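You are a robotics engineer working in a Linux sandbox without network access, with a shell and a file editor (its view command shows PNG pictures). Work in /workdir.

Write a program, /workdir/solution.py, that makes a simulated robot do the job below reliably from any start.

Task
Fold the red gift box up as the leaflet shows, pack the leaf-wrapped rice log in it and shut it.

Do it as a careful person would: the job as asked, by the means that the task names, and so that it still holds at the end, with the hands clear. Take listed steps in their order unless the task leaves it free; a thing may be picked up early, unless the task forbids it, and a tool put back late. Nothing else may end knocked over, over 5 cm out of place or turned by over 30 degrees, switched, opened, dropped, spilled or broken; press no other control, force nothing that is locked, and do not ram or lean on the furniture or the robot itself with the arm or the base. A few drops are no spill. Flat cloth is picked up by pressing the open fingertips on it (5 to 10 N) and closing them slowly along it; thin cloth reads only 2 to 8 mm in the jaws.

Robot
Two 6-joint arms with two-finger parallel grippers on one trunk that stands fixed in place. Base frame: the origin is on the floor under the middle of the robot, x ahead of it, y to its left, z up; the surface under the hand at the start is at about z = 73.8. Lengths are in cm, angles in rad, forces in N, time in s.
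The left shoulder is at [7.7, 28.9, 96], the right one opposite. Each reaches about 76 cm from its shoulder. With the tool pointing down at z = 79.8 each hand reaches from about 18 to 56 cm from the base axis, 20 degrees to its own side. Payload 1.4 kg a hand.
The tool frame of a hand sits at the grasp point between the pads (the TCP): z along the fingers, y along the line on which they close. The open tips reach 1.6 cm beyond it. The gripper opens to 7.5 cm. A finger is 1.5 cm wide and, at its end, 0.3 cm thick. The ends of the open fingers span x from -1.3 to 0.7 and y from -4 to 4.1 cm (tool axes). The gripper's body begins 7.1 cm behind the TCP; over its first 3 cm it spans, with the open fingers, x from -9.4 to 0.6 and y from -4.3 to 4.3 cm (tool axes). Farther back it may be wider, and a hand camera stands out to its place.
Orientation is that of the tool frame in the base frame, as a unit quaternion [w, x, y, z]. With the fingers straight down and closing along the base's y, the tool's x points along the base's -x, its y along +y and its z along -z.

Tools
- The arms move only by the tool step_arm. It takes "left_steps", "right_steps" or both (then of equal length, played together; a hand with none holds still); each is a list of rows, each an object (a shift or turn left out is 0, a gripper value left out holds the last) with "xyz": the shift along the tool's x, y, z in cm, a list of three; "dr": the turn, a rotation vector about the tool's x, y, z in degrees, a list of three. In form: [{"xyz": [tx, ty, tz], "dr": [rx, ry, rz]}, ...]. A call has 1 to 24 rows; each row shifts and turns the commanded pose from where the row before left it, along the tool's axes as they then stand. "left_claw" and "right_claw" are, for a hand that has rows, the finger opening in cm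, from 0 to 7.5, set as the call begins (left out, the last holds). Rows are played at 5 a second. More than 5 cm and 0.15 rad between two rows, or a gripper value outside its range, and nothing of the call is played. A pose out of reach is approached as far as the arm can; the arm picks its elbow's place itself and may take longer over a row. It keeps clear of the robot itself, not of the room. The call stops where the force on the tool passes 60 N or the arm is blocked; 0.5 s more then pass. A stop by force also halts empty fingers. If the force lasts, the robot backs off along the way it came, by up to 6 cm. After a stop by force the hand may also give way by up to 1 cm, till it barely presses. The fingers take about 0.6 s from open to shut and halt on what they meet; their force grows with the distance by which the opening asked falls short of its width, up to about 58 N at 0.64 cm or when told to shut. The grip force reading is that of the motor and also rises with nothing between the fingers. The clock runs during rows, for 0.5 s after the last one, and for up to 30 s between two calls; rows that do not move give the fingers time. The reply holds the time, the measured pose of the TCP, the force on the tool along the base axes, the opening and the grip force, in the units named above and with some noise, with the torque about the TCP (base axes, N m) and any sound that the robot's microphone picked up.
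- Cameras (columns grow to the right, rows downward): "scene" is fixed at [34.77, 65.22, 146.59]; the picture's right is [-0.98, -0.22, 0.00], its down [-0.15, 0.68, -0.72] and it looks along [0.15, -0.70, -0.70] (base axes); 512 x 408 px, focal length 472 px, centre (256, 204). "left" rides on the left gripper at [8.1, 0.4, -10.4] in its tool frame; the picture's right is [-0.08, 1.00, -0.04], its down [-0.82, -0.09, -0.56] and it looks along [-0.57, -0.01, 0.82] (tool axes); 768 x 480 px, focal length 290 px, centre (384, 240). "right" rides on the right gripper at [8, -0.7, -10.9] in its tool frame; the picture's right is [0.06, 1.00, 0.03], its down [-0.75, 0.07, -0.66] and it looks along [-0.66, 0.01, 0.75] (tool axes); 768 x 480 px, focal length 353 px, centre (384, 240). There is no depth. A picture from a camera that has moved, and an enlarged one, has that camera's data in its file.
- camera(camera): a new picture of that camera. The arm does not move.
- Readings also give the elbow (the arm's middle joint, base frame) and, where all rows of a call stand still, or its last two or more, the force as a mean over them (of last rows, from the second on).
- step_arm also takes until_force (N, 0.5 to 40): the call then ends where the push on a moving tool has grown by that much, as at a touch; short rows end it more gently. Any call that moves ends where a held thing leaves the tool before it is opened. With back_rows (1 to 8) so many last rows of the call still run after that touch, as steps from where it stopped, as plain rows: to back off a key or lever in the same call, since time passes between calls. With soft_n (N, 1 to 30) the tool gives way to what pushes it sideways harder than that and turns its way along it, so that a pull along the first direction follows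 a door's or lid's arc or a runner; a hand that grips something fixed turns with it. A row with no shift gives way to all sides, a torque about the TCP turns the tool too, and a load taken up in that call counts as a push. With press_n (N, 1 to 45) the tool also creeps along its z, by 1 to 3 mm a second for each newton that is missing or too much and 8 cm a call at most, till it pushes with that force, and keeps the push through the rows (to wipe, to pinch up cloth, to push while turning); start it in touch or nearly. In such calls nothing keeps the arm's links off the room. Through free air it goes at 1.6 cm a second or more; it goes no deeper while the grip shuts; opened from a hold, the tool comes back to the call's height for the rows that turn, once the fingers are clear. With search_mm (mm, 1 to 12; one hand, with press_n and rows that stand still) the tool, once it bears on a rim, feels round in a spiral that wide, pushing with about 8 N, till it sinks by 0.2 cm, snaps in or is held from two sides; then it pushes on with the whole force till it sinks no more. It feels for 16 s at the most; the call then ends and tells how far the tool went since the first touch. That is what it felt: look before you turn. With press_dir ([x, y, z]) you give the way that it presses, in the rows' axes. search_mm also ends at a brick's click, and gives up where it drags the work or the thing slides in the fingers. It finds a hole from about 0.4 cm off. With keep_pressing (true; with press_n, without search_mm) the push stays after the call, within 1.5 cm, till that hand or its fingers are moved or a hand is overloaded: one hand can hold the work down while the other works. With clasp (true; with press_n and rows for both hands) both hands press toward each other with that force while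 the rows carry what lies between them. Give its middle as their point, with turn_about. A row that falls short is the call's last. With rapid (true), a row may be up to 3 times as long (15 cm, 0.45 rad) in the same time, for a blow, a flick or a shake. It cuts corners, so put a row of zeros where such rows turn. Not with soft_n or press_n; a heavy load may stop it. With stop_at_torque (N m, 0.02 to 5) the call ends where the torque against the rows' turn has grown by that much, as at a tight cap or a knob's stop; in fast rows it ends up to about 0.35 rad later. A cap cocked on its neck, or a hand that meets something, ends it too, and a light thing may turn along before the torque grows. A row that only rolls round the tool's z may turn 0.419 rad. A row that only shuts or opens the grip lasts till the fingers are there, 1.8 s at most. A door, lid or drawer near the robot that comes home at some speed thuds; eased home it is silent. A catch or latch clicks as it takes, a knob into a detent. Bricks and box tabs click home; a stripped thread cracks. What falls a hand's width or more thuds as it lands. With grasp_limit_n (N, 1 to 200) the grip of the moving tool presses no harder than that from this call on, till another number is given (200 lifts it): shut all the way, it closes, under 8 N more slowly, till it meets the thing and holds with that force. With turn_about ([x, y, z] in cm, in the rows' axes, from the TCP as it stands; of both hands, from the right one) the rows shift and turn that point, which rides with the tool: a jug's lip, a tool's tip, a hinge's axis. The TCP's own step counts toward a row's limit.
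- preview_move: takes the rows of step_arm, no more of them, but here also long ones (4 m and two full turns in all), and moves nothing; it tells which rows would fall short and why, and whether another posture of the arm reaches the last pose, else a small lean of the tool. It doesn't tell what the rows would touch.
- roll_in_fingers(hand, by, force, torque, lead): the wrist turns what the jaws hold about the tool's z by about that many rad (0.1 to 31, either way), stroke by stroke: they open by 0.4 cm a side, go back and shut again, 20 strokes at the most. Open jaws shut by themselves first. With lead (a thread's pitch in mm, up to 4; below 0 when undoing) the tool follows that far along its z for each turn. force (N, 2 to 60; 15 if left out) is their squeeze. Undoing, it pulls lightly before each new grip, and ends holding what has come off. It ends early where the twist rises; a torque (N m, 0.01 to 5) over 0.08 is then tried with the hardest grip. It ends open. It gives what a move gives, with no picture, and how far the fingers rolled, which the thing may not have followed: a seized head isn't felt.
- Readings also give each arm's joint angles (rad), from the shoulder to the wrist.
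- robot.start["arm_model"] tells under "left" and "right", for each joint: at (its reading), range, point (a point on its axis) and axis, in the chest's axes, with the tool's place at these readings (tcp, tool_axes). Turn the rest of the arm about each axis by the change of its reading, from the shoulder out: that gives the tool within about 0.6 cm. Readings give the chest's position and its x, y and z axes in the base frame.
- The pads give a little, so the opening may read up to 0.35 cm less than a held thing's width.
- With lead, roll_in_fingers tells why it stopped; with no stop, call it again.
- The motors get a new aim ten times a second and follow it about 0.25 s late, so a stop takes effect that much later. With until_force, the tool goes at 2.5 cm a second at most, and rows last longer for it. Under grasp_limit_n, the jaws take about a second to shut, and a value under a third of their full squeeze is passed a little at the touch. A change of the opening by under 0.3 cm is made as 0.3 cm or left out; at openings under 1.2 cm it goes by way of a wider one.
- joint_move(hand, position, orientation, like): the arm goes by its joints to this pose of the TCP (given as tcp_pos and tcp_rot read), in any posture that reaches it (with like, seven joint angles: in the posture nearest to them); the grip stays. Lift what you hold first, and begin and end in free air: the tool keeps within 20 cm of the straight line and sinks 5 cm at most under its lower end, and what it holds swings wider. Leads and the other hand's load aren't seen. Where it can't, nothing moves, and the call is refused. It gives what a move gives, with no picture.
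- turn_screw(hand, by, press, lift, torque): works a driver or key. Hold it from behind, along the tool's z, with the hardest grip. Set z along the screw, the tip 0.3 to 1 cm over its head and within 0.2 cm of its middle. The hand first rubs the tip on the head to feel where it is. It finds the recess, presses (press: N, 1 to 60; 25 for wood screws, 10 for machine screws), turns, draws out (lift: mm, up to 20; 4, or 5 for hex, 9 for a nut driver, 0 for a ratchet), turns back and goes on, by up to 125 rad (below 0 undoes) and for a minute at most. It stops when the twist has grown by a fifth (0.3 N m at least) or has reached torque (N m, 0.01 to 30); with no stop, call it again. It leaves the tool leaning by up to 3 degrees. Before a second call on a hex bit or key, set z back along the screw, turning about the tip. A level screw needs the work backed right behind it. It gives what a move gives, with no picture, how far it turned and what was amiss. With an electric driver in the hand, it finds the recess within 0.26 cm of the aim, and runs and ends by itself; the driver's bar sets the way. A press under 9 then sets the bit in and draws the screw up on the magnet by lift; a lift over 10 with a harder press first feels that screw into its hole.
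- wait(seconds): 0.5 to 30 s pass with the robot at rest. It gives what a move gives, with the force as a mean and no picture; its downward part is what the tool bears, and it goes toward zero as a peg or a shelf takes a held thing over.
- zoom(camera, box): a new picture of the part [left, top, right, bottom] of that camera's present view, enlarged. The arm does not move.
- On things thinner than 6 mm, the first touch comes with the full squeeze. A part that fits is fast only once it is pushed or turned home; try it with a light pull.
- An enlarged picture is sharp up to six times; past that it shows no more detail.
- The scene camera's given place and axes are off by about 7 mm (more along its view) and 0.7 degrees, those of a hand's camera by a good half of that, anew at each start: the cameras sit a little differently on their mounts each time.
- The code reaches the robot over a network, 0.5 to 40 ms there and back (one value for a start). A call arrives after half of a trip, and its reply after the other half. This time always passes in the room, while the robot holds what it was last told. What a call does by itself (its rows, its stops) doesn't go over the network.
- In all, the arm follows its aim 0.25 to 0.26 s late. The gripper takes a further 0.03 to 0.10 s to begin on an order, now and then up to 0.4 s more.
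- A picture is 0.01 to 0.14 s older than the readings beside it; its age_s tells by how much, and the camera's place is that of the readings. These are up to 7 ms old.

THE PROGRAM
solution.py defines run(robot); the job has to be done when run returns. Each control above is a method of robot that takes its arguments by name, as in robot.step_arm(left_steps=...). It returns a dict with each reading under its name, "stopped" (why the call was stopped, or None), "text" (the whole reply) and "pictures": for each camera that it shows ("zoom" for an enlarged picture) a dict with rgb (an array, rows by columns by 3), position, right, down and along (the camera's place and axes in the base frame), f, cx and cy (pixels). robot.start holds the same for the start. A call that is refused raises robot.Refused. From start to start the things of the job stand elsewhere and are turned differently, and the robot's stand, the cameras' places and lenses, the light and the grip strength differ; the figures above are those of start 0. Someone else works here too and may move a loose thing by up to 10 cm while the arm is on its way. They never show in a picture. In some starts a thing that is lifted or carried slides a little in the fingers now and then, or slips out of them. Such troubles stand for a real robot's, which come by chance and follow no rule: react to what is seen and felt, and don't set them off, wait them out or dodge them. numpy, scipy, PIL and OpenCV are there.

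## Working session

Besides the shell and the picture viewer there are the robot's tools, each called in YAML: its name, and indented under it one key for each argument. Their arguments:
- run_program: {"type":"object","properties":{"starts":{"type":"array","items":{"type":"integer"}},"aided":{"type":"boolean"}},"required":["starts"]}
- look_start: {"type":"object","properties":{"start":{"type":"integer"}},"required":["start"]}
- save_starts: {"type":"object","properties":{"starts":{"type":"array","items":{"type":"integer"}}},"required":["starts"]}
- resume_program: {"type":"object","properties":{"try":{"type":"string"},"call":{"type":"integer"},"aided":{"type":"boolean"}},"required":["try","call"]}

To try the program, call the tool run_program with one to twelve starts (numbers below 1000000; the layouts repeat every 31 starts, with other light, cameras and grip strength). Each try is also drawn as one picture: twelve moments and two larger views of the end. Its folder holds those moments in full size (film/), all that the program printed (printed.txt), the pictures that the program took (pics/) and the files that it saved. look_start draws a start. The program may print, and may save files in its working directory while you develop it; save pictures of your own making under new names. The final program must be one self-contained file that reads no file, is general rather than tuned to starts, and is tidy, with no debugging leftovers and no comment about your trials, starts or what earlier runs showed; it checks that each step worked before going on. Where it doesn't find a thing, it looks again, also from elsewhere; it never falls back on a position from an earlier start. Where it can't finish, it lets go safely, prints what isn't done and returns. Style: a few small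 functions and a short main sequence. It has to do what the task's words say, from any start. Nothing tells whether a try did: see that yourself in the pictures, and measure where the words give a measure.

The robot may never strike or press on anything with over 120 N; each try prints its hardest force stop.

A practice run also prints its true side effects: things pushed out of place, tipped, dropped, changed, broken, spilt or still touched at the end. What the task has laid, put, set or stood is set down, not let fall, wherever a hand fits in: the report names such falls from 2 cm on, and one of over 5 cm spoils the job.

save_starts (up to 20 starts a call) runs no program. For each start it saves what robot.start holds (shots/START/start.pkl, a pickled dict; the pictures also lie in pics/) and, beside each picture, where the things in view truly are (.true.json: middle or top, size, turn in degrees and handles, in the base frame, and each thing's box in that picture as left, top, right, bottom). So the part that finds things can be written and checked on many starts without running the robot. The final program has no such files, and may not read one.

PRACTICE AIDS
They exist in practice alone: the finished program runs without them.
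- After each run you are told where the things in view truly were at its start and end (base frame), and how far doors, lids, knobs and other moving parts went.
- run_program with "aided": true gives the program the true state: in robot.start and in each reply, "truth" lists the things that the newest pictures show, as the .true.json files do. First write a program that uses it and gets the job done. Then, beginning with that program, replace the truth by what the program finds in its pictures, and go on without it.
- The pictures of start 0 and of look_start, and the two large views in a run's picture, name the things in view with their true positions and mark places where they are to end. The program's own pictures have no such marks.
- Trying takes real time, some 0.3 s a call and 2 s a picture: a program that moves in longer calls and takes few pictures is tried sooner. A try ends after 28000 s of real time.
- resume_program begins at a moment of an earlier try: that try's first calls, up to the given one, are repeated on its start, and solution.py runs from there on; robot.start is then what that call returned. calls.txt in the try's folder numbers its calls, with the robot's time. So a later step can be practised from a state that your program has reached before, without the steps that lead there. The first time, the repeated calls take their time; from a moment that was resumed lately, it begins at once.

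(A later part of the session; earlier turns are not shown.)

```bash
cd /workdir && cat dev/b_flat.py dev/c_box.py dev/d_things.py
```

```text
# ---------------------------------------------------------- the flat blank

# Half of the blank's outline (cm): u runs from the front wall to the lid, v to the left.
OUTLINE = [(-9.7, 0), (-10.0, 0.75), (-10.78, 1.1), (-10.78, 8.85), (-10.66, 8.85), (-10.5, 11.05), (-9.05, 13.52),
           (-5.7, 13.52), (-5.2, 13.52), (-5.2, 14.78), (-4.9, 14.78), (-4.6, 20.8), (4.6, 20.8), (4.9, 14.78),
           (5.2, 14.78), (5.2, 13.52), (5.7, 13.52), (9.05, 13.52), (10.5, 11.05), (10.6, 9.9), (11.0, 9.6),
           (11.5, 9.9), (12.1, 10.7), (12.9, 11.5), (13.95, 12.3), (15.25, 13.13), (18.6, 13.13), (20.35, 8.27),
           (20.76, 8.27), (20.76, 7.85), (23.75, 7.85), (24.6, 7.68), (25.3, 7.2), (25.8, 6.5), (25.98, 5.65),
           (25.98, 0)]
CARD = 0.2


def redness(colours):
    return (colours[..., 0] - colours[..., 1]) / (colours[..., 0] + colours[..., 1] + 20)


def laid(place, points):
    """Points of the blank's frame on the table; place is x, y and the lid's heading (rad)."""
    return np.asarray(points, float) @ rot(UP * place[2]).T + [place[0], place[1], 0]


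def outline_samples():
    """Points along the blank's outline, with the outward direction at each."""
    points, normals = [], []
    for a, b in zip(np.array(OUTLINE), np.array(OUTLINE[1:])):
        count, (du, dv) = int(np.linalg.norm(b - a) / 0.6), unit(b - a)
        for i, side in itertools.product(range(count), (1, -1)):
            u, v = a + (b - a) * (i + 0.5) / count
            points.append((u, side * v, 0))
            normals.append((-dv, side * du, 0))
    return np.array(points), np.array(normals)


def table_map(view, height=0.0, cell=0.5):
    """The picture spread over the table, with the place of each cell."""
    x, y = np.meshgrid(np.arange(-5, 100, cell), np.arange(-55, 70, cell), indexing="ij")
    cells = np.stack([x, y, np.full_like(x, height)], -1)
    return view.colours(view.project(cells)), cells


def card_evidence(view):
    """For each cell of the table's map: 1 where it looks like card, -1 like table, 0 like neither."""
    colours, cells = table_map(view)
    red = np.nan_to_num(redness(colours))
    coloured = np.nan_to_num(np.ptp(colours, axis=-1) / (colours.max(-1) + 10)) > 0.17
    near = coloured & (abs(cells[..., 0] - 50) < 20) & (abs(cells[..., 1] - 5) < 45)
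    if near.sum() < 200:
        return 0 * red
    table, card = np.percentile(red[near], [25, 93])
    return np.clip((red - 0.4 * table - 0.6 * card) * 5 / (card - table + 1e-3), -1, 1) * coloured


def search_blank(*views):
    """Place of the flat blank that best matches the pictures, and how well (0 to 1)."""
    evidence = np.clip(sum(map(card_evidence, views)), -1, 1).astype(np.float32)
    cells = table_map(views[0])[1]
    corners = np.array([(u, v, 0) for u, v in OUTLINE] + [(u, -v, 0) for u, v in OUTLINE[::-1]])
    best = np.zeros(3), 0.0
    for turn in np.radians(np.arange(0, 360, 3)):
        shape = np.zeros((121, 121), np.uint8)
        cv2.fillPoly(shape, [np.round(laid((0, 0, turn), corners)[:, 1::-1] * 2 + 60).astype(np.int32)], 1)
        pattern = 2.0 * shape - cv2.dilate(shape, np.ones((9, 9), np.uint8))
        _, score, _, (j, i) = cv2.minMaxLoc(cv2.matchTemplate(evidence, pattern.astype(np.float32), cv2.TM_CCORR))
        if score / abs(pattern).sum() > best[1]:
            best = vec(*cells[i + 60, j + 60, :2], turn), score / abs(pattern).sum()
    return best


def trace_outline(view, place, pose_of, spread, ranges):
    """Fit the unknowns of `pose_of` (a camera pose) to the blank's edges in a picture.
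    Returns them and the edges that agree: points, their pixels and the normals there."""
    points, outward = outline_samples()
    points, outward = laid(place, points), outward @ rot(UP * place[2]).T
    points[:, 2] = np.where(((view.p - points) * outward).sum(1) > 0, 0.02, CARD - 0.02)
    x = np.zeros(len(spread))
    for span in ranges:
        pose = pose_of(x)
        pixels = view.project(points, pose)
        normals = unit(view.project(points + 0.1 * np.cross(UP, outward), pose) - pixels)[:, ::-1] * [-1, 1]
        steps = np.arange(-span - 3, span + 3.1, 0.5)
        colours = view.colours(pixels[:, None] + normals[:, None] * steps[:, None])
        red = redness(colours)
        drop = np.nan_to_num(red[:, 4:-8] - red[:, 8:-4]) * (red[:, :-12] > 0.22)
        drop *= colours[:, 12:, 0] > 0.45 * colours[:, :-12, 0]
        seen = drop.max(1) > 0.05
        found = (pixels + normals * steps[6:-6][drop.argmax(1), None])[seen]

        def misses(x):
            return np.r_[((view.project(points[seen], pose_of(x)) - found) * normals[seen]).sum(1), x / spread]

        x = least_squares(misses, x, loss="cauchy", f_scale=max(0.7, span / 6), x_scale=spread, max_nfev=20).x
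    good = abs(misses(x)[:len(found)]) < 1.2
    return x, (points[seen][good], found[good], normals[seen][good])


def refine_blank(view, place, ranges=(8, 5, 3)):
    """The blank's place by its edges, and the number of edge points that agree."""
    centre = vec(place[0], place[1], 0)

    def pose_of(x):
        back = rot(-UP * x[2])
        return centre + back @ (view.p - centre - [x[0], x[1], 0]), back @ view.R

    x, edges = trace_outline(view, place, pose_of, vec(3, 3, 0.1), ranges)
    return place + x, len(edges[0])


def sight(view, place, ranges):
    """A camera's true pose by the flat blank at a known place, and the edges that gave it."""
    def pose_of(x):
        return view.p + x[:3], rot(x[3:]) @ view.R

    x, edges = trace_outline(view, place, pose_of, vec(1.5, 1.5, 1.5, 0.08, 0.08, 0.08), ranges)
    return pose_of(x), edges


# ------------------------------------------------------------- calibration

ERROR_SPREAD = np.r_[[0.04] * 6, [2.0] * 3, [0.7] * 3, [0.006] * 3]


def find_fingertips(arm, view):
    """Corners of the two fingertips in the tool's frame, with their pixels, where they show against the card."""
    found = []
    for side in (-1, 1):
        corner = vec(0.6, side * (arm.opening / 2 + 0.12), 0)
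        u, v = np.round(view.project(corner, arm.eye_in_tool(arm.errors))).astype(int) - 40
        patch = view.rgb[v:v + 80, u:u + 80].astype(np.float32)
        vivid = cv2.resize(patch[..., 0] - patch[..., 1], None, fx=4, fy=4, interpolation=cv2.INTER_CUBIC)
        if redness(patch[:4]).min() < 0.2:
            continue
        _, labels, stats, _ = cv2.connectedComponentsWithStats((vivid < 0.52 * np.median(vivid[:16])).astype(np.uint8))
        if len(stats) > 1:
            rows, columns = np.nonzero(labels == 1 + stats[1:, cv2.CC_STAT_AREA].argmax())
            top = columns[rows <= rows.min() + 6]
            if rows.min() > 16 and rows.max() == 319 and np.ptp(top) < 48:
                found.append((corner, vec(u + top.mean() / 4 - 0.375, v + rows.min() / 4 - 0.25)))
    return found


def solve_errors(arm):
    """Joint offsets, the arm's stand and the camera's seat, from all its sightings of the blank."""
    def misses(errors):
        parts = [errors / ERROR_SPREAD]
        for view, sag, (points, pixels, normals), tips in arm.sightings:
            parts.append(((view.project(points, arm.eye(view.q, errors, sag)) - pixels) * normals).sum(1) / 3)
            parts += [(view.project(corner, arm.eye_in_tool(errors)) - pixel) * 1.5 for corner, pixel in tips]
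        return np.concatenate(parts)

    fit = least_squares(misses, arm.errors, loss="soft_l1", x_scale=ERROR_SPREAD, max_nfev=25)
    arm.errors = fit.x
    for view, *_ in arm.sightings:
        view.p, view.R = arm.eye(view.q)
    return 3 * np.median(abs(fit.fun))


def viewpoints(rig, arm, place, count):
    """Postures, as different as can be, from which the hand's camera sees the blank."""
    middle, found = laid(place, (4, 0, 0)), []
    for short in (0, 7, 14, 21):
        target = middle + short * unit((arm.points[0] - middle) * [1, 1, 0])
        for camera, lean, toward in itertools.product(range(0, 360, 30), (12, 35), range(0, 360, 60)):
            R = attitude(camera, lean, toward)
            along = R @ [-0.52, 0, 0.85]
            p = target - 30 * along - R @ arm.eye_in_tool(arm.errors)[0]
            if along[2] < -0.65 and p[2] > 9.5 and p[0] < 54:
                q = arm.reach(p, R, margin=0.12)
                if q is not None and 0.8 < q[2] < 2.5 and clearance(rig, arm, [q]) > 4:
                    found.append(q)
        if len(found) > 2 * count:
            break
    chosen = sorted(found, key=lambda q: np.linalg.norm(q - arm.q))[:1]
    while len(chosen) < min(count, len(found)):
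        chosen.append(max(found, key=lambda q: min(np.linalg.norm((q - c) * [1, 1, 1, 1, 1.5, 0.5]) for c in chosen)))
    return sorted(chosen, key=lambda q: q[5])


def park(rig, *arms):
    rig.play({arm: arm.swing(arm.aim, vec(0, -0.3, 2.05, 1.38, 1.57, 0)) for arm in arms})


def spot_blank(rig):
    """The flat blank's place by the scene camera, with the enlarged picture that gave it."""
    for _ in range(3):
        place, score = search_blank(rig.overview())
        if score > 0.35:
            view = rig.overview(laid(place, outline_samples()[0]))
            return refine_blank(view, place, (14, 8, 5, 3))[0], view
    raise Trouble("the flat box is not in sight")


def calibrate(rig):
    """Use the flat blank as a target to learn where the cameras and fingertips truly are. Returns its place."""
    park(rig, *rig.arms)
    place, view = spot_blank(rig)
    rig.scene.p, rig.scene.R = sight(view, place, (6, 4, 3))[0]
    for arm in rig.arms:
        for _ in range(3):
            arm.sightings, miss = [], np.inf
            for q in viewpoints(rig, arm, place, 7):
                rig.play({arm: arm.swing(arm.aim, q) + [q] * 3}, {arm: 7.5})
                view = rig.look(arm)
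                edges = sight(view, place, (50, 35, 25, 16, 10, 6, 4, 3))[1]
                if len(edges[0]) > 60:
                    arm.sightings.append((view, arm.sag(view.q), edges, find_fingertips(arm, view)))
                    miss = solve_errors(arm)
            park(rig, arm)
            before, place = place, spot_blank(rig)[0]
            if len(arm.sightings) > 3 and miss < 1.2 and np.linalg.norm(laid(place, (20, 0, 0)) - laid(before, (20, 0, 0))) < 0.4:
                break
            arm.errors = np.zeros(15)
        else:
            raise Trouble(f"the {arm.name} hand could not be calibrated")
    return place

# ------------------------------------------------------- the box as it folds

def mirrored(half):
    return half + [(u, -v) for u, v in half[::-1]]


def lay_out_panels():
    """Each panel's parent, a point of its crease, the way it extends from there, and its corners."""
    panels = {
        "base": (None, (0, 0), (1, 0), mirrored([(-5.09, 9.075), (5.09, 9.075)])),
        "front": ("base", (-5.09, 0), (-1, 0), mirrored(OUTLINE[1:4] + [(-5.09, 8.85)])),
        "back": ("base", (5.09, 0), (1, 0), mirrored([(5.09, 8.85), (10.8, 8.85)])),
        "lid": ("back", (10.8, 0), (1, 0), mirrored([(10.8, 8.27), (20.76, 8.27)])),
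        "tuck": ("lid", (20.76, 0), (1, 0), mirrored(OUTLINE[29:35]))}
    ear = [(5.33, 8.85), (5.33, 13.3), (5.7, 13.52), (9.05, 13.52), (10.5, 11.05), (10.66, 8.85)]
    for side, sign in (("left", 1), ("right", -1)):
        for name, parent, crease, corners in (
                ("front ear", "front", 8.85, [(-u, v) for u, v in ear[::-1]]),
                ("back ear", "back", 8.85, ear),
                ("outer", "base", 9.075, [(-5.2, 9.075), (-5.2, 14.78), (5.2, 14.78), (5.2, 9.075)]),
                ("top", side + " outer", 14.78, [(-4.9, 14.78), (-4.9, 15.27), (4.9, 15.27), (4.9, 14.78)]),
                ("inner", side + " top", 15.27, [(-4.88, 15.27), (-4.6, 20.8), (4.6, 20.8), (4.88, 15.27)]),
                ("wing", "lid", 8.27, [(11.03, 8.27), (11.14, 9.05)] + OUTLINE[21:28])):
            panels[f"{side} {name}"] = parent, (0, sign * crease), (0, sign), [(u, sign * v) for u, v in corners[::sign]]
    return {name: (parent, vec(*point, 0), vec(*way, 0), np.c_[corners, np.zeros(len(corners))])
            for name, (parent, point, way, corners) in panels.items()}


PANELS = lay_out_panels()
NAMES = list(PANELS)


def lay_out_edges():
    """Points along all cuts and creases: place, outward direction, panel, and the crease it lies on (or -1)."""
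    rows = []
    for index, (name, (_, _, _, corners)) in enumerate(PANELS.items()):
        for a, b in zip(corners, np.roll(corners, -1, 0)):
            creases = [i for i, (other, (parent, point, way, _)) in enumerate(PANELS.items())
                       if parent and name in (other, parent) and abs((a - point) @ way) + abs((b - point) @ way) < 0.02]
            count = int(np.linalg.norm(b - a) / 0.6)
            if index not in creases:
                rows += [(a + (b - a) * (i + 0.5) / count, np.cross(UP, unit(b - a)), index, max(creases, default=-1))
                         for i in range(count)]
    return [np.array(column) for column in zip(*rows)]


EDGE_POINTS, EDGE_OUTWARD, EDGE_PANEL, EDGE_CREASE = lay_out_edges()


class Box:
    """Where the box stands (x, y, heading of its lid side in rad) and how far each crease is bent (degrees)."""

    def __init__(self, place, angles=None):
        self.place, self.angles = np.array(place, float), dict(angles or dict.fromkeys(PANELS, 0.0))

    @property
    def heading(self):
        return np.degrees(self.place[2])

    def at(self, u, v, z=0.0):
        return laid(self.place, (u, v, z))

    def hand(self, camera, lean=0.0, toward=0.0, slant=0.0):
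        return attitude(camera + self.heading, lean, toward + self.heading, slant)

    def slope(self, name):
        """A flap's bend, with that of the narrow strip it hangs from."""
        return self.angles[name] + (self.angles[PANELS[name][0]] if name.endswith("inner") else 0)

    def changed(self, shift=0.0, bends=()):
        box = Box(self.place + shift, self.angles)
        for name, bend in bends:
            box.angles[name] += bend
        return box

    def frames(self):
        """Axes and origin that carry each panel from the flat blank to where it is now."""
        axes, origins = [rot(UP * self.place[2])], [self.at(0, 0, CARD / 2)]
        for name in NAMES[1:]:
            parent, point, way, _ = PANELS[name]
            R, origin = axes[NAMES.index(parent)], origins[NAMES.index(parent)]
            axes.append(R @ rot(vec(way[1], -way[0], 0) * np.radians(self.angles[name])))
            origins.append(origin + (R - axes[-1]) @ point)
        return np.array(axes), np.array(origins)

    def edges(self):
        axes, origins = self.frames()
        return np.einsum("nij,nj->ni", axes[EDGE_PANEL], EDGE_POINTS) + origins[EDGE_PANEL]

    def hidden(self, points, eye):
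        """Which of the points lie behind a panel."""
        hidden = np.zeros(len(points), bool)
        for (_, _, _, corners), R, origin in zip(PANELS.values(), *self.frames()):
            a, b = (points - origin) @ R, (eye - origin) @ R
            hit = (a + (b - a) * (a[:, 2:] / (a[:, 2:] - b[2] + 1e-9)))[:, None] - corners
            sides = np.roll(corners, -1, 0) - corners
            within = (sides[:, 0] * hit[..., 1] < sides[:, 1] * hit[..., 0])[:, np.linalg.norm(sides, axis=1) > 1.6]
            hidden |= (a[:, 2] * np.sign(b[2]) < -0.05) & within.all(1) & (np.linalg.norm(hit, axis=2).min(1) < 11)
        return hidden

    def outline(self, view):
        """The edges that a camera sees: their indices, pixels, and outward normals in the picture."""
        axes, points = self.frames()[0][EDGE_PANEL], self.edges()
        outward, face = np.einsum("nij,nj->ni", axes, EDGE_OUTWARD), axes[:, :, 2]
        pixels = view.project(points)
        along, out, thick = (view.project(points + step) - pixels
                             for step in (0.6 * np.cross(face, outward), 0.1 * outward, 0.4 * CARD * face))
        normals = unit(along)[:, ::-1] * [-1, 1]
        normals *= np.sign((normals * out).sum(1))[:, None]
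        pixels += normals * (abs((normals * thick).sum(1)) * (EDGE_CREASE < 0))[:, None]
        bent = np.array([abs(self.angles[name]) > 25 for name in NAMES] + [True])[EDGE_CREASE]
        inside = ((pixels > 4) & (pixels < np.array(view.rgb.shape[1::-1]) - 4)).all(1)
        seen = np.flatnonzero(bent & inside & (np.linalg.norm(along, axis=1) > 1.5) & ~self.hidden(points, view.p))
        return seen, pixels[seen], normals[seen]


def contrast(view, pixels, normals, span):
    """How strongly red card ends at each offset across the given edges."""
    steps = np.arange(-span - 2.5, span + 2.6, 0.5)
    colours = view.colours(pixels[:, None] + normals[:, None] * steps[:, None])
    tone = np.log(colours + 25)
    change = np.linalg.norm(tone[:, 3:-7] - tone[:, 7:-3], axis=2) + 1.5 * (redness(colours[:, 3:-7]) - redness(colours[:, 7:-3]))
    return steps[5:-5], np.nan_to_num(change) * (redness(colours[:, :-10]) > 0.24) * (redness(colours[:, 10:]) > 0.04)


def match(box, views, span=1.5):
    """How well the pictures bear out each edge point, summed over the pictures; 0 is no evidence."""
    total = np.zeros(len(EDGE_POINTS))
    for view in views:
        seen, pixels, normals = box.outline(view)
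        total[seen] += np.minimum(contrast(view, pixels, normals, span)[1].max(1) / 0.15, 1) - 0.4
    return total


def fit_box(box, views, names, ranges):
    """The box moved, and the named creases bent, onto the edges in the pictures."""
    spread = np.r_[2, 2, 0.1, [10] * len(names), ([0.04] * 3 + [0.002] * 3) * len(views)]
    x, poses = np.zeros(len(spread)), [(view.p, view.R) for view in views]

    def state(x):
        slips = x[3 + len(names):].reshape(-1, 6)
        return box.changed(x[:3], zip(names, x[3:])), [(p + s[:3], rot(s[3:]) @ R) for (p, R), s in zip(poses, slips)]

    for span in ranges:
        found, now = [], state(x)[0]
        for view in views:
            seen, pixels, normals = now.outline(view)
            steps, change = contrast(view, pixels, normals, span)
            keep = change.max(1) > 0.07
            offsets = steps[(np.sqrt(np.maximum(change, 0)) * (1 - 0.3 * abs(steps) / span)).argmax(1)]
            found.append((seen[keep], (view.project(now.edges()[seen]) + normals * offsets[:, None])[keep], normals[keep]))

        def misses(x):
            moved, eyes = state(x)
            points = moved.edges()
            gaps = np.concatenate([((view.project(points[seen], eye) - pixels) * normals).sum(1)
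                                   for view, eye, (seen, pixels, normals) in zip(views, eyes, found)])
            return np.r_[np.sign(gaps) * np.sqrt(np.log1p((gaps / max(0.8, span / 5)) ** 2)), x / spread]

        x = least_squares(misses, x, x_scale=spread, max_nfev=8).x
        for view, eye in zip(views, state(x)[1]):
            view.p, view.R = eye
    return state(x)[0]

# ------------------------------------------------------ the log and the table

LOG_RADIUS, LOG_CORE = 2.25, 4.0


def yellowness(colours):
    return (colours[..., 1] - colours[..., 2]) / (colours[..., 1] + colours[..., 2] + 20)


def find_log(view):
    """The log's place (x, y, heading of its axis in rad) and the share of it that shows, or None."""
    colours, cells = table_map(view, LOG_RADIUS)
    red, yellow = redness(colours), yellowness(colours)
    near = (abs(cells[..., 0] - 52) < 33) & (abs(cells[..., 1]) < 42)
    coloured = near & (red + yellow > 0.14)
    if coloured.sum() < 200:
        return None
    green = near & (red < min(np.percentile(red[coloured], 35) - 0.06, 0.07)) & (yellow > 0.13)
    green = cv2.morphologyEx(green.astype(np.uint8), cv2.MORPH_CLOSE, np.ones((5, 5), np.uint8))
    count, labels = cv2.connectedComponents(cv2.morphologyEx(green, cv2.MORPH_OPEN, np.ones((3, 3), np.uint8)))
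    blobs = [labels == i for i in range(1, count) if 40 < (labels == i).sum() < 700]
    if not blobs:
        return None
    blob = max(blobs, key=lambda b: np.nansum(yellow[b] - 2 * red[b]))
    middle = cells[blob].mean(0)
    around = np.linalg.norm(cells - middle, axis=-1) < 12
    rays, evidence = unit(cells[around] - view.p), np.where(blob, 1.0, -1.0 * coloured)[around]

    def cover(place):
        core = laid(place, [(u, 0, LOG_RADIUS) for u in np.linspace(-LOG_CORE, LOG_CORE, 9)]) - view.p
        gap = np.sqrt(abs((core ** 2).sum(1) - (rays @ core.T) ** 2).min(1))
        return np.clip(LOG_RADIUS + 0.5 - gap, 0, 1)

    first = max((vec(*middle[:2], turn) for turn in np.arange(0, np.pi, 0.15)), key=lambda p: cover(p) @ evidence)
    place = minimize(lambda p: -cover(p) @ evidence, first, method="Nelder-Mead",
                     options={"initial_simplex": first + np.eye(4, 3) * [1, 1, 0.15], "xatol": 0.01}).x
    return place, cover(place) @ (evidence > 0) / cover(place).sum()


def bare_table(view, box):
    """Which cells of the table's map show bare table top."""
    colours = table_map(view, cell=1.0)[0]
    points, outward = outline_samples()
    rim = view.colours(view.project(laid(box.place, points + 1.5 * outward)))
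    hue, rim = (np.stack([redness(c), yellowness(c)], -1) for c in (colours, rim))
    return (abs(hue - np.median(rim[rim.sum(1) > 0.12], axis=0)) < [0.04, 0.075]).all(-1)


def find_room(views, box, log):
    """Where on the table to fold the box (x, y), and where the log is out of the way meanwhile."""
    cells = table_map(views[0], cell=1.0)[1]
    free = sum(cv2.morphologyEx(bare_table(view, box).astype(np.uint8), cv2.MORPH_OPEN, np.ones((3, 3))) * weight
               for view, weight in zip(views, [3] + [1] * len(views))) >= 3
    free = free.astype(np.uint8)
    for points in (box.edges(), laid(log, mirrored([(-8, 4), (8, 4)]) @ np.eye(2, 3))):
        cv2.fillConvexPoly(free, cv2.convexHull(np.round((points - cells[0, 0])[:, 1::-1]).astype(np.int32)), 1)
    free = cv2.morphologyEx(free, cv2.MORPH_CLOSE, np.ones((3, 3)))
    y = np.arange(-25, 30)

    def step_at(line):
        rows = np.round(line[0] + line[1] * y - cells[0, 0, 0]).astype(int) + np.arange(-5, 5)[:, None]
        return (free[rows, y - int(cells[0, 0, 1])].mean(1) * np.sign(np.arange(-5, 5) + 0.5)).sum()

    edge, slope = max(itertools.product(range(14, 42), np.arange(-0.4, 0.41, 0.04)), key=step_at)
    centre = vec(np.clip(edge + 18, 39, 45), 3)
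    clearance = cv2.distanceTransform(free, cv2.DIST_L2, 5)
    spots = [vec(*centre + (far * heading(way))[:2], np.radians(way + 90)) for far in (29, 31) for way in range(-60, -34, 5)]
    return centre, max(spots, key=lambda s: min(clearance[tuple((s[:2] - cells[0, 0, :2]).astype(int))], 9)
                       - 0.1 * np.linalg.norm(s[:2] - centre - [19, -22]))
```

```bash
cd /workdir && cat dev/f_fold.py dev/g_lid.py
```

```text
# ------------------------------------------------------------------ folding

def hold_down(rig, arm, p, R, opening=0):
    fly(rig, arm, (p + 9 * UP, R), opening)
    rig.move(arm, [(p + UP, R), (p, R), arm.pressing(p, R, -8 * UP)], 1.5)


def back_off(rig, arm, far=8.0):
    p, R = arm.tip(arm.aim)
    rig.move(arm, [(arm.tip()[0] + UP, R), (arm.tip()[0] + UP - far * R[:, 2], R)], 1.5)


def by_finger(point, R, opening, way):
    """The hand's pose that puts at `point` the fingertip which lies toward `way`."""
    return point - R[:, 1] * np.sign(R[:, 1] @ way) * opening / 2, R


def pry(rig, arm, box, name, along, camera, bend, hold=0, most=58):
    """Bend a flap up from a panel that lies flat: one fingertip presses behind the crease,
    the other squeezes the flap, and the hand tips over."""
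    _, crease, way, corners = PANELS[name]
    outward, angle = np.degrees(np.arctan2(way[1], way[0])), box.slope(name)
    out, crease = heading(box.heading + outward), box.at(*crease + along * np.cross(UP, way))
    span = ((corners - PANELS[name][1]) @ way).max() * np.cos(np.radians(angle))
    opening, press = 7.5 if angle > 60 else min(span + 1.8, 7.5), 22 if angle < 4 else 10

    def axes(lean):
        return box.hand(camera, lean, outward, 6)

    def tipped(lean, press, share=0.0):
        return arm.pressing(*by_finger(pivot, axes(lean), arm.opening, -out), -press * UP, pivot + share * arm.opening * out)

    def tell(): print('|%.2f %.2f t%.1f'%(arm.opening,((arm.tip()[0]-crease)@out-arm.opening/2*abs(arm.tip()[1][:,1]@out)),np.degrees(np.arcsin(arm.tip()[1][:,2]@out))),'F%.0f g%.0f'%(arm.force[2],rig.reply[arm.name+'_grip_force']),end=' ')
    p = crease + (0 if angle > 60 else span + 0.5 - opening / 2) * out + CARD * UP
    fly(rig, arm, (p + 7.5 * UP, axes(4)), opening)
    landing = arm.pressing(p, axes(-1.5), -press * UP, p - opening / 4 * out) if angle < 4 else arm.pressing(p, axes(-1.5), -5 * UP)
    rig.move(arm, [(p + 0.5 * UP, axes(-1.5)), landing], 1.0)
    rig.grip(arm, 0, grasp_limit_n=7 if angle < 4 else 4)
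    pivot = (arm.tip()[0] - out * arm.opening / 2) * [1, 1, 0] + CARD * UP
    print('   pry',name,round(angle),round(bend),end=' '); tell()
    if arm.opening < 1:
        rig.grip(arm, 0, grasp_limit_n=15)
        way = [tipped(lean, 1.5) for lean in np.linspace(-5, min(bend - 90, 61), 10)]
        back = way[::-1]
    else:
        top = np.clip(bend - angle - 6, 15, most)
        way = [tipped(-1.5, press, share) for share in np.linspace(0.25, 0, 14) if angle < 4]
        way += [tipped(lean, np.interp(lean, [10, 40], [press, 10])) for lean in np.r_[-1.5:6:0.35 if angle < 4 else 2, 8:top:3.5, top]]
        back = [tipped(lean, 3) for lean in np.r_[top:top / 2:-6]]
    rig.move(arm, way, rest=5 * hold); tell()
    rig.move(arm, back); tell()
    rig.grip(arm, min(arm.opening + 2, 7.5), grasp_limit_n=200)
    rig.move(arm, [(arm.tip()[0] + 7.5 * UP, None)]); print()


def lift_off(rig, arm, far=8.0):
    p, R = arm.tip()
    rig.move(arm, [(p, R), (p + far * UP, R)], 1.5)


def on_lid(box, wall, slope, far, radius=5.71):
    """The left hand's pose `far` up a lid of some slope, when the back wall stands at an angle."""
    (u, z, _), R = radius * heading(wall), box.hand(90, 90 - slope, 180)
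    return box.at(5.09 + u, 1.5, z + CARD / 2) - far * R[:, 2], R


def lift_lid(rig, box):
    """Pinch the tuck flap and draw it up, taut, until the jaws can slide down over the lid."""
    arm, edge = rig.left, 15.67 + 5.22 * np.cos(np.radians(box.angles["tuck"]))
    before, under = (by_finger(*on_lid(box, 0.3, 33, 0, radius), 2.6, -UP) for radius in (edge + 2, edge - 1.7))
    fly(rig, arm, (before[0] + 7 * UP, before[1]), 2.6)
    rig.move(arm, [before, under], 1.2, rest=1)
    rig.move(arm, [on_lid(box, 0, 33, 3.5, 15.67)], claw=0, grasp_limit_n=20)
    way = [on_lid(box, angle, 33 + 0.7 * angle, 3.5, 15.67 + angle / 130) for angle in range(10, 81, 10)]
    rig.move(arm, way, 1.5, rest=15); own(rig,arm,'up',rig.right)
    rig.move(arm, way[:2:-1], 1.5)
    rig.grip(arm, 4.5, grasp_limit_n=200); own(rig,arm,'off',rig.right)


def bend_back_wall(rig, box, wall, slope, bend, hold):
    """Clamp the lid, press the back wall on its crease with it and swing it in past upright."""
    arm, along, push = rig.left, heading(box.heading), 3.0
    rig.move(arm, [on_lid(box, wall, slope, 13), on_lid(box, wall, slope, 8)], 1.5, rest=1)
    rig.grip(arm, 0, grasp_limit_n=25)
    far = (on_lid(box, wall, slope, 0)[0] - arm.tip()[0]) @ arm.tip()[1][:, 2]
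    for angle in [*range(int(wall) + 15, 90, 15), 95, 98, 110, 122, 134, bend, bend]:
        radial, tangent = (along * u + UP * z for u, z, _ in (heading(angle), heading(angle + 90)))
        p, R = on_lid(box, angle, np.interp(angle, [wall, 98, 150], [slope, 76, 128]), far)
        press = np.interp(angle, [70, 95, 125, 145], [0, 6, 4, 1])
        rig.move(arm, [arm.pressing(p, R, push * tangent - press * radial, p + far * R[:, 2])], 1.0)
        if angle == 98:
            rig.move(rig.right, [(box.at(0.5, 2.5, 2), None), (box.at(-1, 2.5, 7), None)], 1.5)
            stand_by(rig, rig.right)
        hinge = arm.tip()[0] + far * arm.tip()[1][:, 2] - box.at(5.09, 0, CARD / 2)
        if angle > 120:
            slid = hinge @ along + np.sqrt(max(5.65 ** 2 - hinge[2] ** 2, 1))
            box, hinge = box.changed(slid * along), hinge - slid * along
        push = np.clip(push - 1.2 * hinge @ tangent, 0, 7)
        if angle>95: shot(rig,box,'%d push %.1f far %.2f a %.0f %s'%(angle,push,far,np.degrees(np.arctan2(hinge[2],hinge@along)),box.place),None,(8,0))
    rig.grip(arm, None, 5 * hold + 1)
    rig.move(arm, [on_lid(box, *pose, far + 0.3) for pose in np.linspace((bend, bend - 22), (88, 86), 7)], 1.2)
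    rig.grip(arm, 4.5, grasp_limit_n=200)
    rig.move(arm, [on_lid(box, 88, 86, 11), on_lid(box, 88, 88, 16.5)])


def turn_box(rig, box, goal):
    """Take the box by its front wall and slide it round to a place."""
    def held(place):
        return Box(place).at(-5.2, 4, 3), Box(place).hand(90, slant=12)

    (p, R), arm = held(box.place), rig.left
    fly(rig, arm, (p + 6 * UP, R), 4)
    rig.move(arm, [(p, R)], 1.5, rest=1)
    rig.grip(arm, 0, grasp_limit_n=25)
    rig.move(arm, [held(place) for place in np.linspace(box.place, goal, 15)], 1.0, rest=2)
    rig.grip(arm, 3, grasp_limit_n=200)
    lift_off(rig, arm, 6)


def fold_ear(rig, arm, box, wall, bend):
    """Sweep an ear in with the shut fingertips, low down, while the other hand holds the box."""
    side, end = arm.side, -1 if wall == "front" else 1
    crease = end * (5.09 + 1.3 / np.tan(np.radians(box.angles[wall])))

    def pose(angle, aside=0.0):
        out, inward, _ = 3.4 * heading(angle)
        yaw = np.interp(angle, [30, 120, 160], [25, 5, -12] if wall == "front" else [0, 28, 50])
        return (box.at(crease - end * inward, side * (8.85 + out + aside), 1.3 + 0.7 * aside),
                box.hand(180 + side * yaw, 55, side * (yaw - 90)))

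    first = box.angles[f"{arm.name} {wall} ear"] - 32
    fly(rig, arm, pose(first, 5), 0)
    rig.move(arm, [pose(angle) for angle in np.linspace(first, bend, 10)], 1.0, rest=18); own(rig,arm,'ear')
    rig.move(arm, [pose(115), pose(90), pose(80, 7)], 1.5)


def hold_ear(rig, arm, box, wall):
    """Pinch an ear and tip it down onto the base, which stands its wall upright."""
    end, upright = (-1, 0) if wall == "front" else (1, 24)

    def pose(angle):
        u, z, _ = 2.6 * heading(angle) + 2.8 * heading(angle + 90)
        return box.at(end * (5.09 + u), 8.9 * arm.side, z), box.hand(180, slant=upright + end * (angle - 90))

    p, R = pose(box.angles[wall])
    fly(rig, arm, (p + 6 * UP, R), 5)
    rig.move(arm, [(p, R)], 1.5, rest=1)
    rig.grip(arm, 0, grasp_limit_n=15)
    rig.move(arm, [pose(93), arm.pressing(*pose(93), -4 * UP)], 0.7); own(rig,arm,'pressed')
    (p, R), axis, crease = arm.tip(), heading(box.heading + 90 * end), box.at(5.09 * end, 8.9 * arm.side, CARD / 2)
    for turn in np.radians(np.arange(0, 12, 1.5)):
        back = rot(axis * turn)
        rig.move(arm, [arm.pressing(crease + back @ (p - crease), back @ R, -4 * UP, crease)])
        if rotvec(arm.tip()[1] @ R.T) @ axis > np.radians(3):
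            break
    own(rig,arm,'eased')


def at_side(arm, box, v, z, lean=57, opening=0):
    """The hand's pose that puts its inner fingertip at a point of the plane in which its side of the box rolls up."""
    return by_finger(box.at(-0.7, arm.side * v, z), box.hand(180, lean, -90 * arm.side, 14), opening,
                     heading(box.heading - 90 * arm.side))


def crease_side(rig, arm, box):
    """Scoop a side up against the ears and iron its top strip flat on them."""
    holder = rig.arms[arm is rig.left]
    edge = 15.27 + 5.53 * np.cos(np.radians(box.slope(arm.name + " inner")))
    fly(rig, arm, at_side(arm, box, edge + 1.2, 5), 0)
    way = [(edge + 1.2, 0.1), (edge - 1.8, 0), (edge - 2, 2.5), (18, 5), (16.3, 7.2), (14.4, 8.5), (12.4, 9.3), (10, 9)]
    rig.move(arm, [at_side(arm, box, *step) for step in way], 1.0); own(rig,arm,'up',holder)
    for step in ((9.3, 7), (8.5, 6.6), (7.6, 6.0)):
        rig.move(arm, [at_side(arm, box, *step)], 0.7); own(rig,arm,str(step),holder)
    rig.move(arm, [arm.pressing(*at_side(arm, box, 6.8, 5.5), -5 * UP)], 0.7, rest=15); own(rig,arm,'iron',holder)
    rig.move(arm, [at_side(arm, box, *step) for step in ((8, 7), (13, 8), (16, 6))], 1.0); own(rig,arm,'back',holder)


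def lock_side(rig, arm, box):
    """Tip the inner wall over the ears with the jaws open, squeeze it home and stroke it down into its slot."""
    holder = rig.arms[arm is rig.left]
    for step in ((13, 9.3, 55, 5.6), (10.4, 9.4, 55, 5.6), (8.4, 9.6, 55, 5.6), (6.2, 9.2, 52, 5.6), (4.8, 8, 39, 5.6), (4.2, 5.8, 14, 5.2),
                 (4.6, 4.2, 4, 4.7), (5.5, 2.5, 2, 3.8), (6.4, 1.4, 0, 2.9), (7.4, 2, 0, 1.8)):
        rig.move(arm, [at_side(arm, box, *step)], 1.0, claw=step[3])
        if step[1]<9: own(rig,arm,str(step[:2]),holder)
    rig.move(arm, [at_side(arm, box, 8.5, 2.2, 0, 0.7)], 0.4, claw=0, grasp_limit_n=30, rest=3); own(rig,arm,'shut %.2f'%arm.opening,holder)
    rig.move(arm, [arm.pressing(*at_side(arm, box, 8.5, 1, 0, 0.7), -12 * UP)], 0.4, claw=0, grasp_limit_n=4, rest=3); own(rig,arm,'slide %.2f g%.0f'%(arm.opening,rig.reply[arm.name+'_grip_force']),holder)
    rig.move(arm, [at_side(arm, box, 4.8, 2.5, 5, 7.5)], claw=7.5, grasp_limit_n=200); own(rig,arm,'open %.2f'%arm.opening,holder)
    lift_off(rig, arm)


def hold_side(rig, arm, box):
    """Pinch a finished side wall and press the box on the table with it."""
    p, R = box.at(-1.2, 8.83 * arm.side, 2.5), box.hand(180, slant=36)
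    fly(rig, arm, (p + 6 * UP, R), 4)
    rig.move(arm, [(p, R)], 1.5, rest=1)
    rig.grip(arm, 0, grasp_limit_n=15)
    rig.move(arm, [arm.pressing(p, R, -4 * UP)])


def pack_log(rig, box):
    """Carry the log low to the box's side, over the wall and down onto the base."""
    arm, (p, R) = pick_log(rig, lambda log: [(rig.right, plan_carry(rig.right, log, [box.place + [0, 0, np.pi / 2]], (0,)))])
    beside = p + 18 * heading(box.heading + 90 * arm.side)
    way = [(arm.tip(arm.aim)[0] + 1.8 * UP, None), (beside + 1.8 * UP, R), (beside + 7.6 * UP, R), (p + 7.6 * UP, R)]
    rig.move(arm, way, 1.5, rest=1); shot(rig,box,'over %.2f'%arm.opening,arm)
    rig.move(arm, [(p + CARD * UP, R)], 1.2, rest=1); shot(rig,box,'down %.2f'%arm.opening,arm)
    let_go(rig, arm, arm.opening + 1.0)

# ------------------------------------------------------------------ the lid

def at_wing(arm, box, v, ahead, opening):
    """The hand's pose beside the upright lid, with its front fingertip `ahead` of the lid's plane."""
    return by_finger(box.at(5.1 - ahead, arm.side * v, 10.7), box.hand(90 * arm.side, slant=64), opening, -heading(box.heading))


def work_wing(rig, arm, box, steps):
    for step in steps:
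        rig.move(arm, [at_wing(arm, box, *step)], 1.0, claw=step[2], grasp_limit_n=200)


def hold_wing(rig, arm, box):
    """Gather the lid upright by a flat wing and pinch that."""
    ahead = 3.75 + 6 * np.tan(np.radians(box.angles["lid"]))
    fly(rig, arm, at_wing(arm, box, 16, ahead, 7.5), 7.5)
    work_wing(rig, arm, box, [(7.5, ahead, 7.5), (7.5, 2, 4), (7.5, 0, 0)])


def hold_tuck(rig, arm, box):
    """Pinch the tuck flap and stand the lid upright with it."""
    def pose(lid, far):
        u, z, _ = 9.96 * heading(90 + lid) + far * heading(90 + lid + box.angles["tuck"])
        return box.at(5.1 + u, 2 * arm.side, 5.8 + z), box.hand(90 * arm.side, lid + box.angles["tuck"])

    fly(rig, arm, pose(box.angles["lid"], 8), 4)
    rig.move(arm, [pose(box.angles["lid"], 1.5)], 1.5)
    rig.grip(arm, 0, grasp_limit_n=30)
    rig.move(arm, [pose(0, 1.5)])


def draw_back(rig, arm, opening, far):
    rig.grip(arm, opening, grasp_limit_n=200)
    p, R = arm.tip()
    rig.move(arm, [(p - far * R[:, 2], R)], 1.5)


def fold_wing(rig, arm, box, gap):
    """Sweep a wing round from behind with the jaws open and squeeze it toward the lid."""
    holder = rig.arms[arm is rig.left]
    hold_tuck(rig, holder, box)
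    fly(rig, arm, at_wing(arm, box, 16, -1.5, 5.2), 5.2)
    for step in [(12, -1.5, 5.2), (11.6, 1.5, 5.2), (10.4, 3, 5.2), (8.3, 3.6, 5.2), (5.9, 3.1, 4.4), (5.9, 1.8, 2.3), (5.9, gap - 0.1, gap)]:
        work_wing(rig, arm, box, [step])
    rig.grip(arm, None, 20); own(rig,arm,'wing %.2f'%arm.opening,holder)
    work_wing(rig, arm, box, [(6, 2.8, 4), (16, 2.8, 4)])
    draw_back(rig, holder, 4, 6.5)


def on_tuck(box, lid, tuck, lean, far, off=0.0):
    """The left hand's pose with its shut fingertips on the outside of the tuck flap, for given bends of lid and flap."""
    u, z, _ = 9.96 * heading(90 + lid) + far * heading(90 + lid + tuck) + (0.2 + off) * heading(lid + tuck)
    return box.at(5.15 + u, 2.5, 5.8 + z), box.hand(90, lean, 0, 25)


def fold_tuck(rig, box, bend):
    arm, first = rig.left, box.angles["tuck"]
    way = [on_tuck(box, 0, tuck, np.interp(tuck, [75, 120], [3, 35]), 4.5) for tuck in np.linspace(first, bend, 9)]
    fly(rig, arm, on_tuck(box, 0, first, 5, 4.5, 2.5), 0)
    rig.move(arm, way, 1.0); own(rig,arm,'tuck',rig.right)
    rig.grip(arm, None, 10)
    rig.move(arm, way[:3:-1] + [(way[4][0] + 5 * UP, None)], 1.5)


def shut_lid(rig, box, bend):
    """Straddle the tuck flap's crease: one fingertip keeps the flap bent in while the other lowers the lid."""
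    arm, back = rig.left, heading(box.heading)

    def lid_point(lid, far):
        u, z, _ = far * heading(90 + lid) + 0.1 * heading(lid)
        return box.at(5.1 + u, 2.5, 5.8 + z)

    def straddle(lid, tuck, off=0.0):
        p, R = on_tuck(box, lid, tuck, max(lid + tuck / 2 - 90, 3), 3.3, off)
        normal = np.cross(heading(box.heading + 90), lid_point(lid, 1) - lid_point(lid, 0))
        opening = np.clip(abs((lid_point(lid, 0) - p) @ normal / (R[:, 1] @ normal)), 2.7, 4.5)
        return by_finger(p, R, opening, -back), opening

    first = box.angles["lid"], box.angles["tuck"]
    fly(rig, arm, *straddle(*first, 3))
    for step in [*np.linspace(first, (max(first[0] + 8, 32), bend - 6), 6), (44, bend), (54, bend), (60, bend), (65, bend - 4)]:
        pose, opening = straddle(*step)
        rig.move(arm, [pose], 0.8, claw=opening); own(rig,arm,'%s %.1f'%(step,opening))
    for lid, lean in ((69, 15), (74, -5), (83, -12), (90, -12)):
        pose = by_finger(lid_point(lid, 6.8), box.hand(90, lean, 0, 25), opening, back)
        rig.move(arm, [pose], 0.8); own(rig,arm,str(lid))
    rig.move(arm, [arm.pressing(*pose, -3 * UP)], 0.8, rest=40); shot(rig,box,'pressed',arm,(0,0))
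    lift_off(rig, arm)
```

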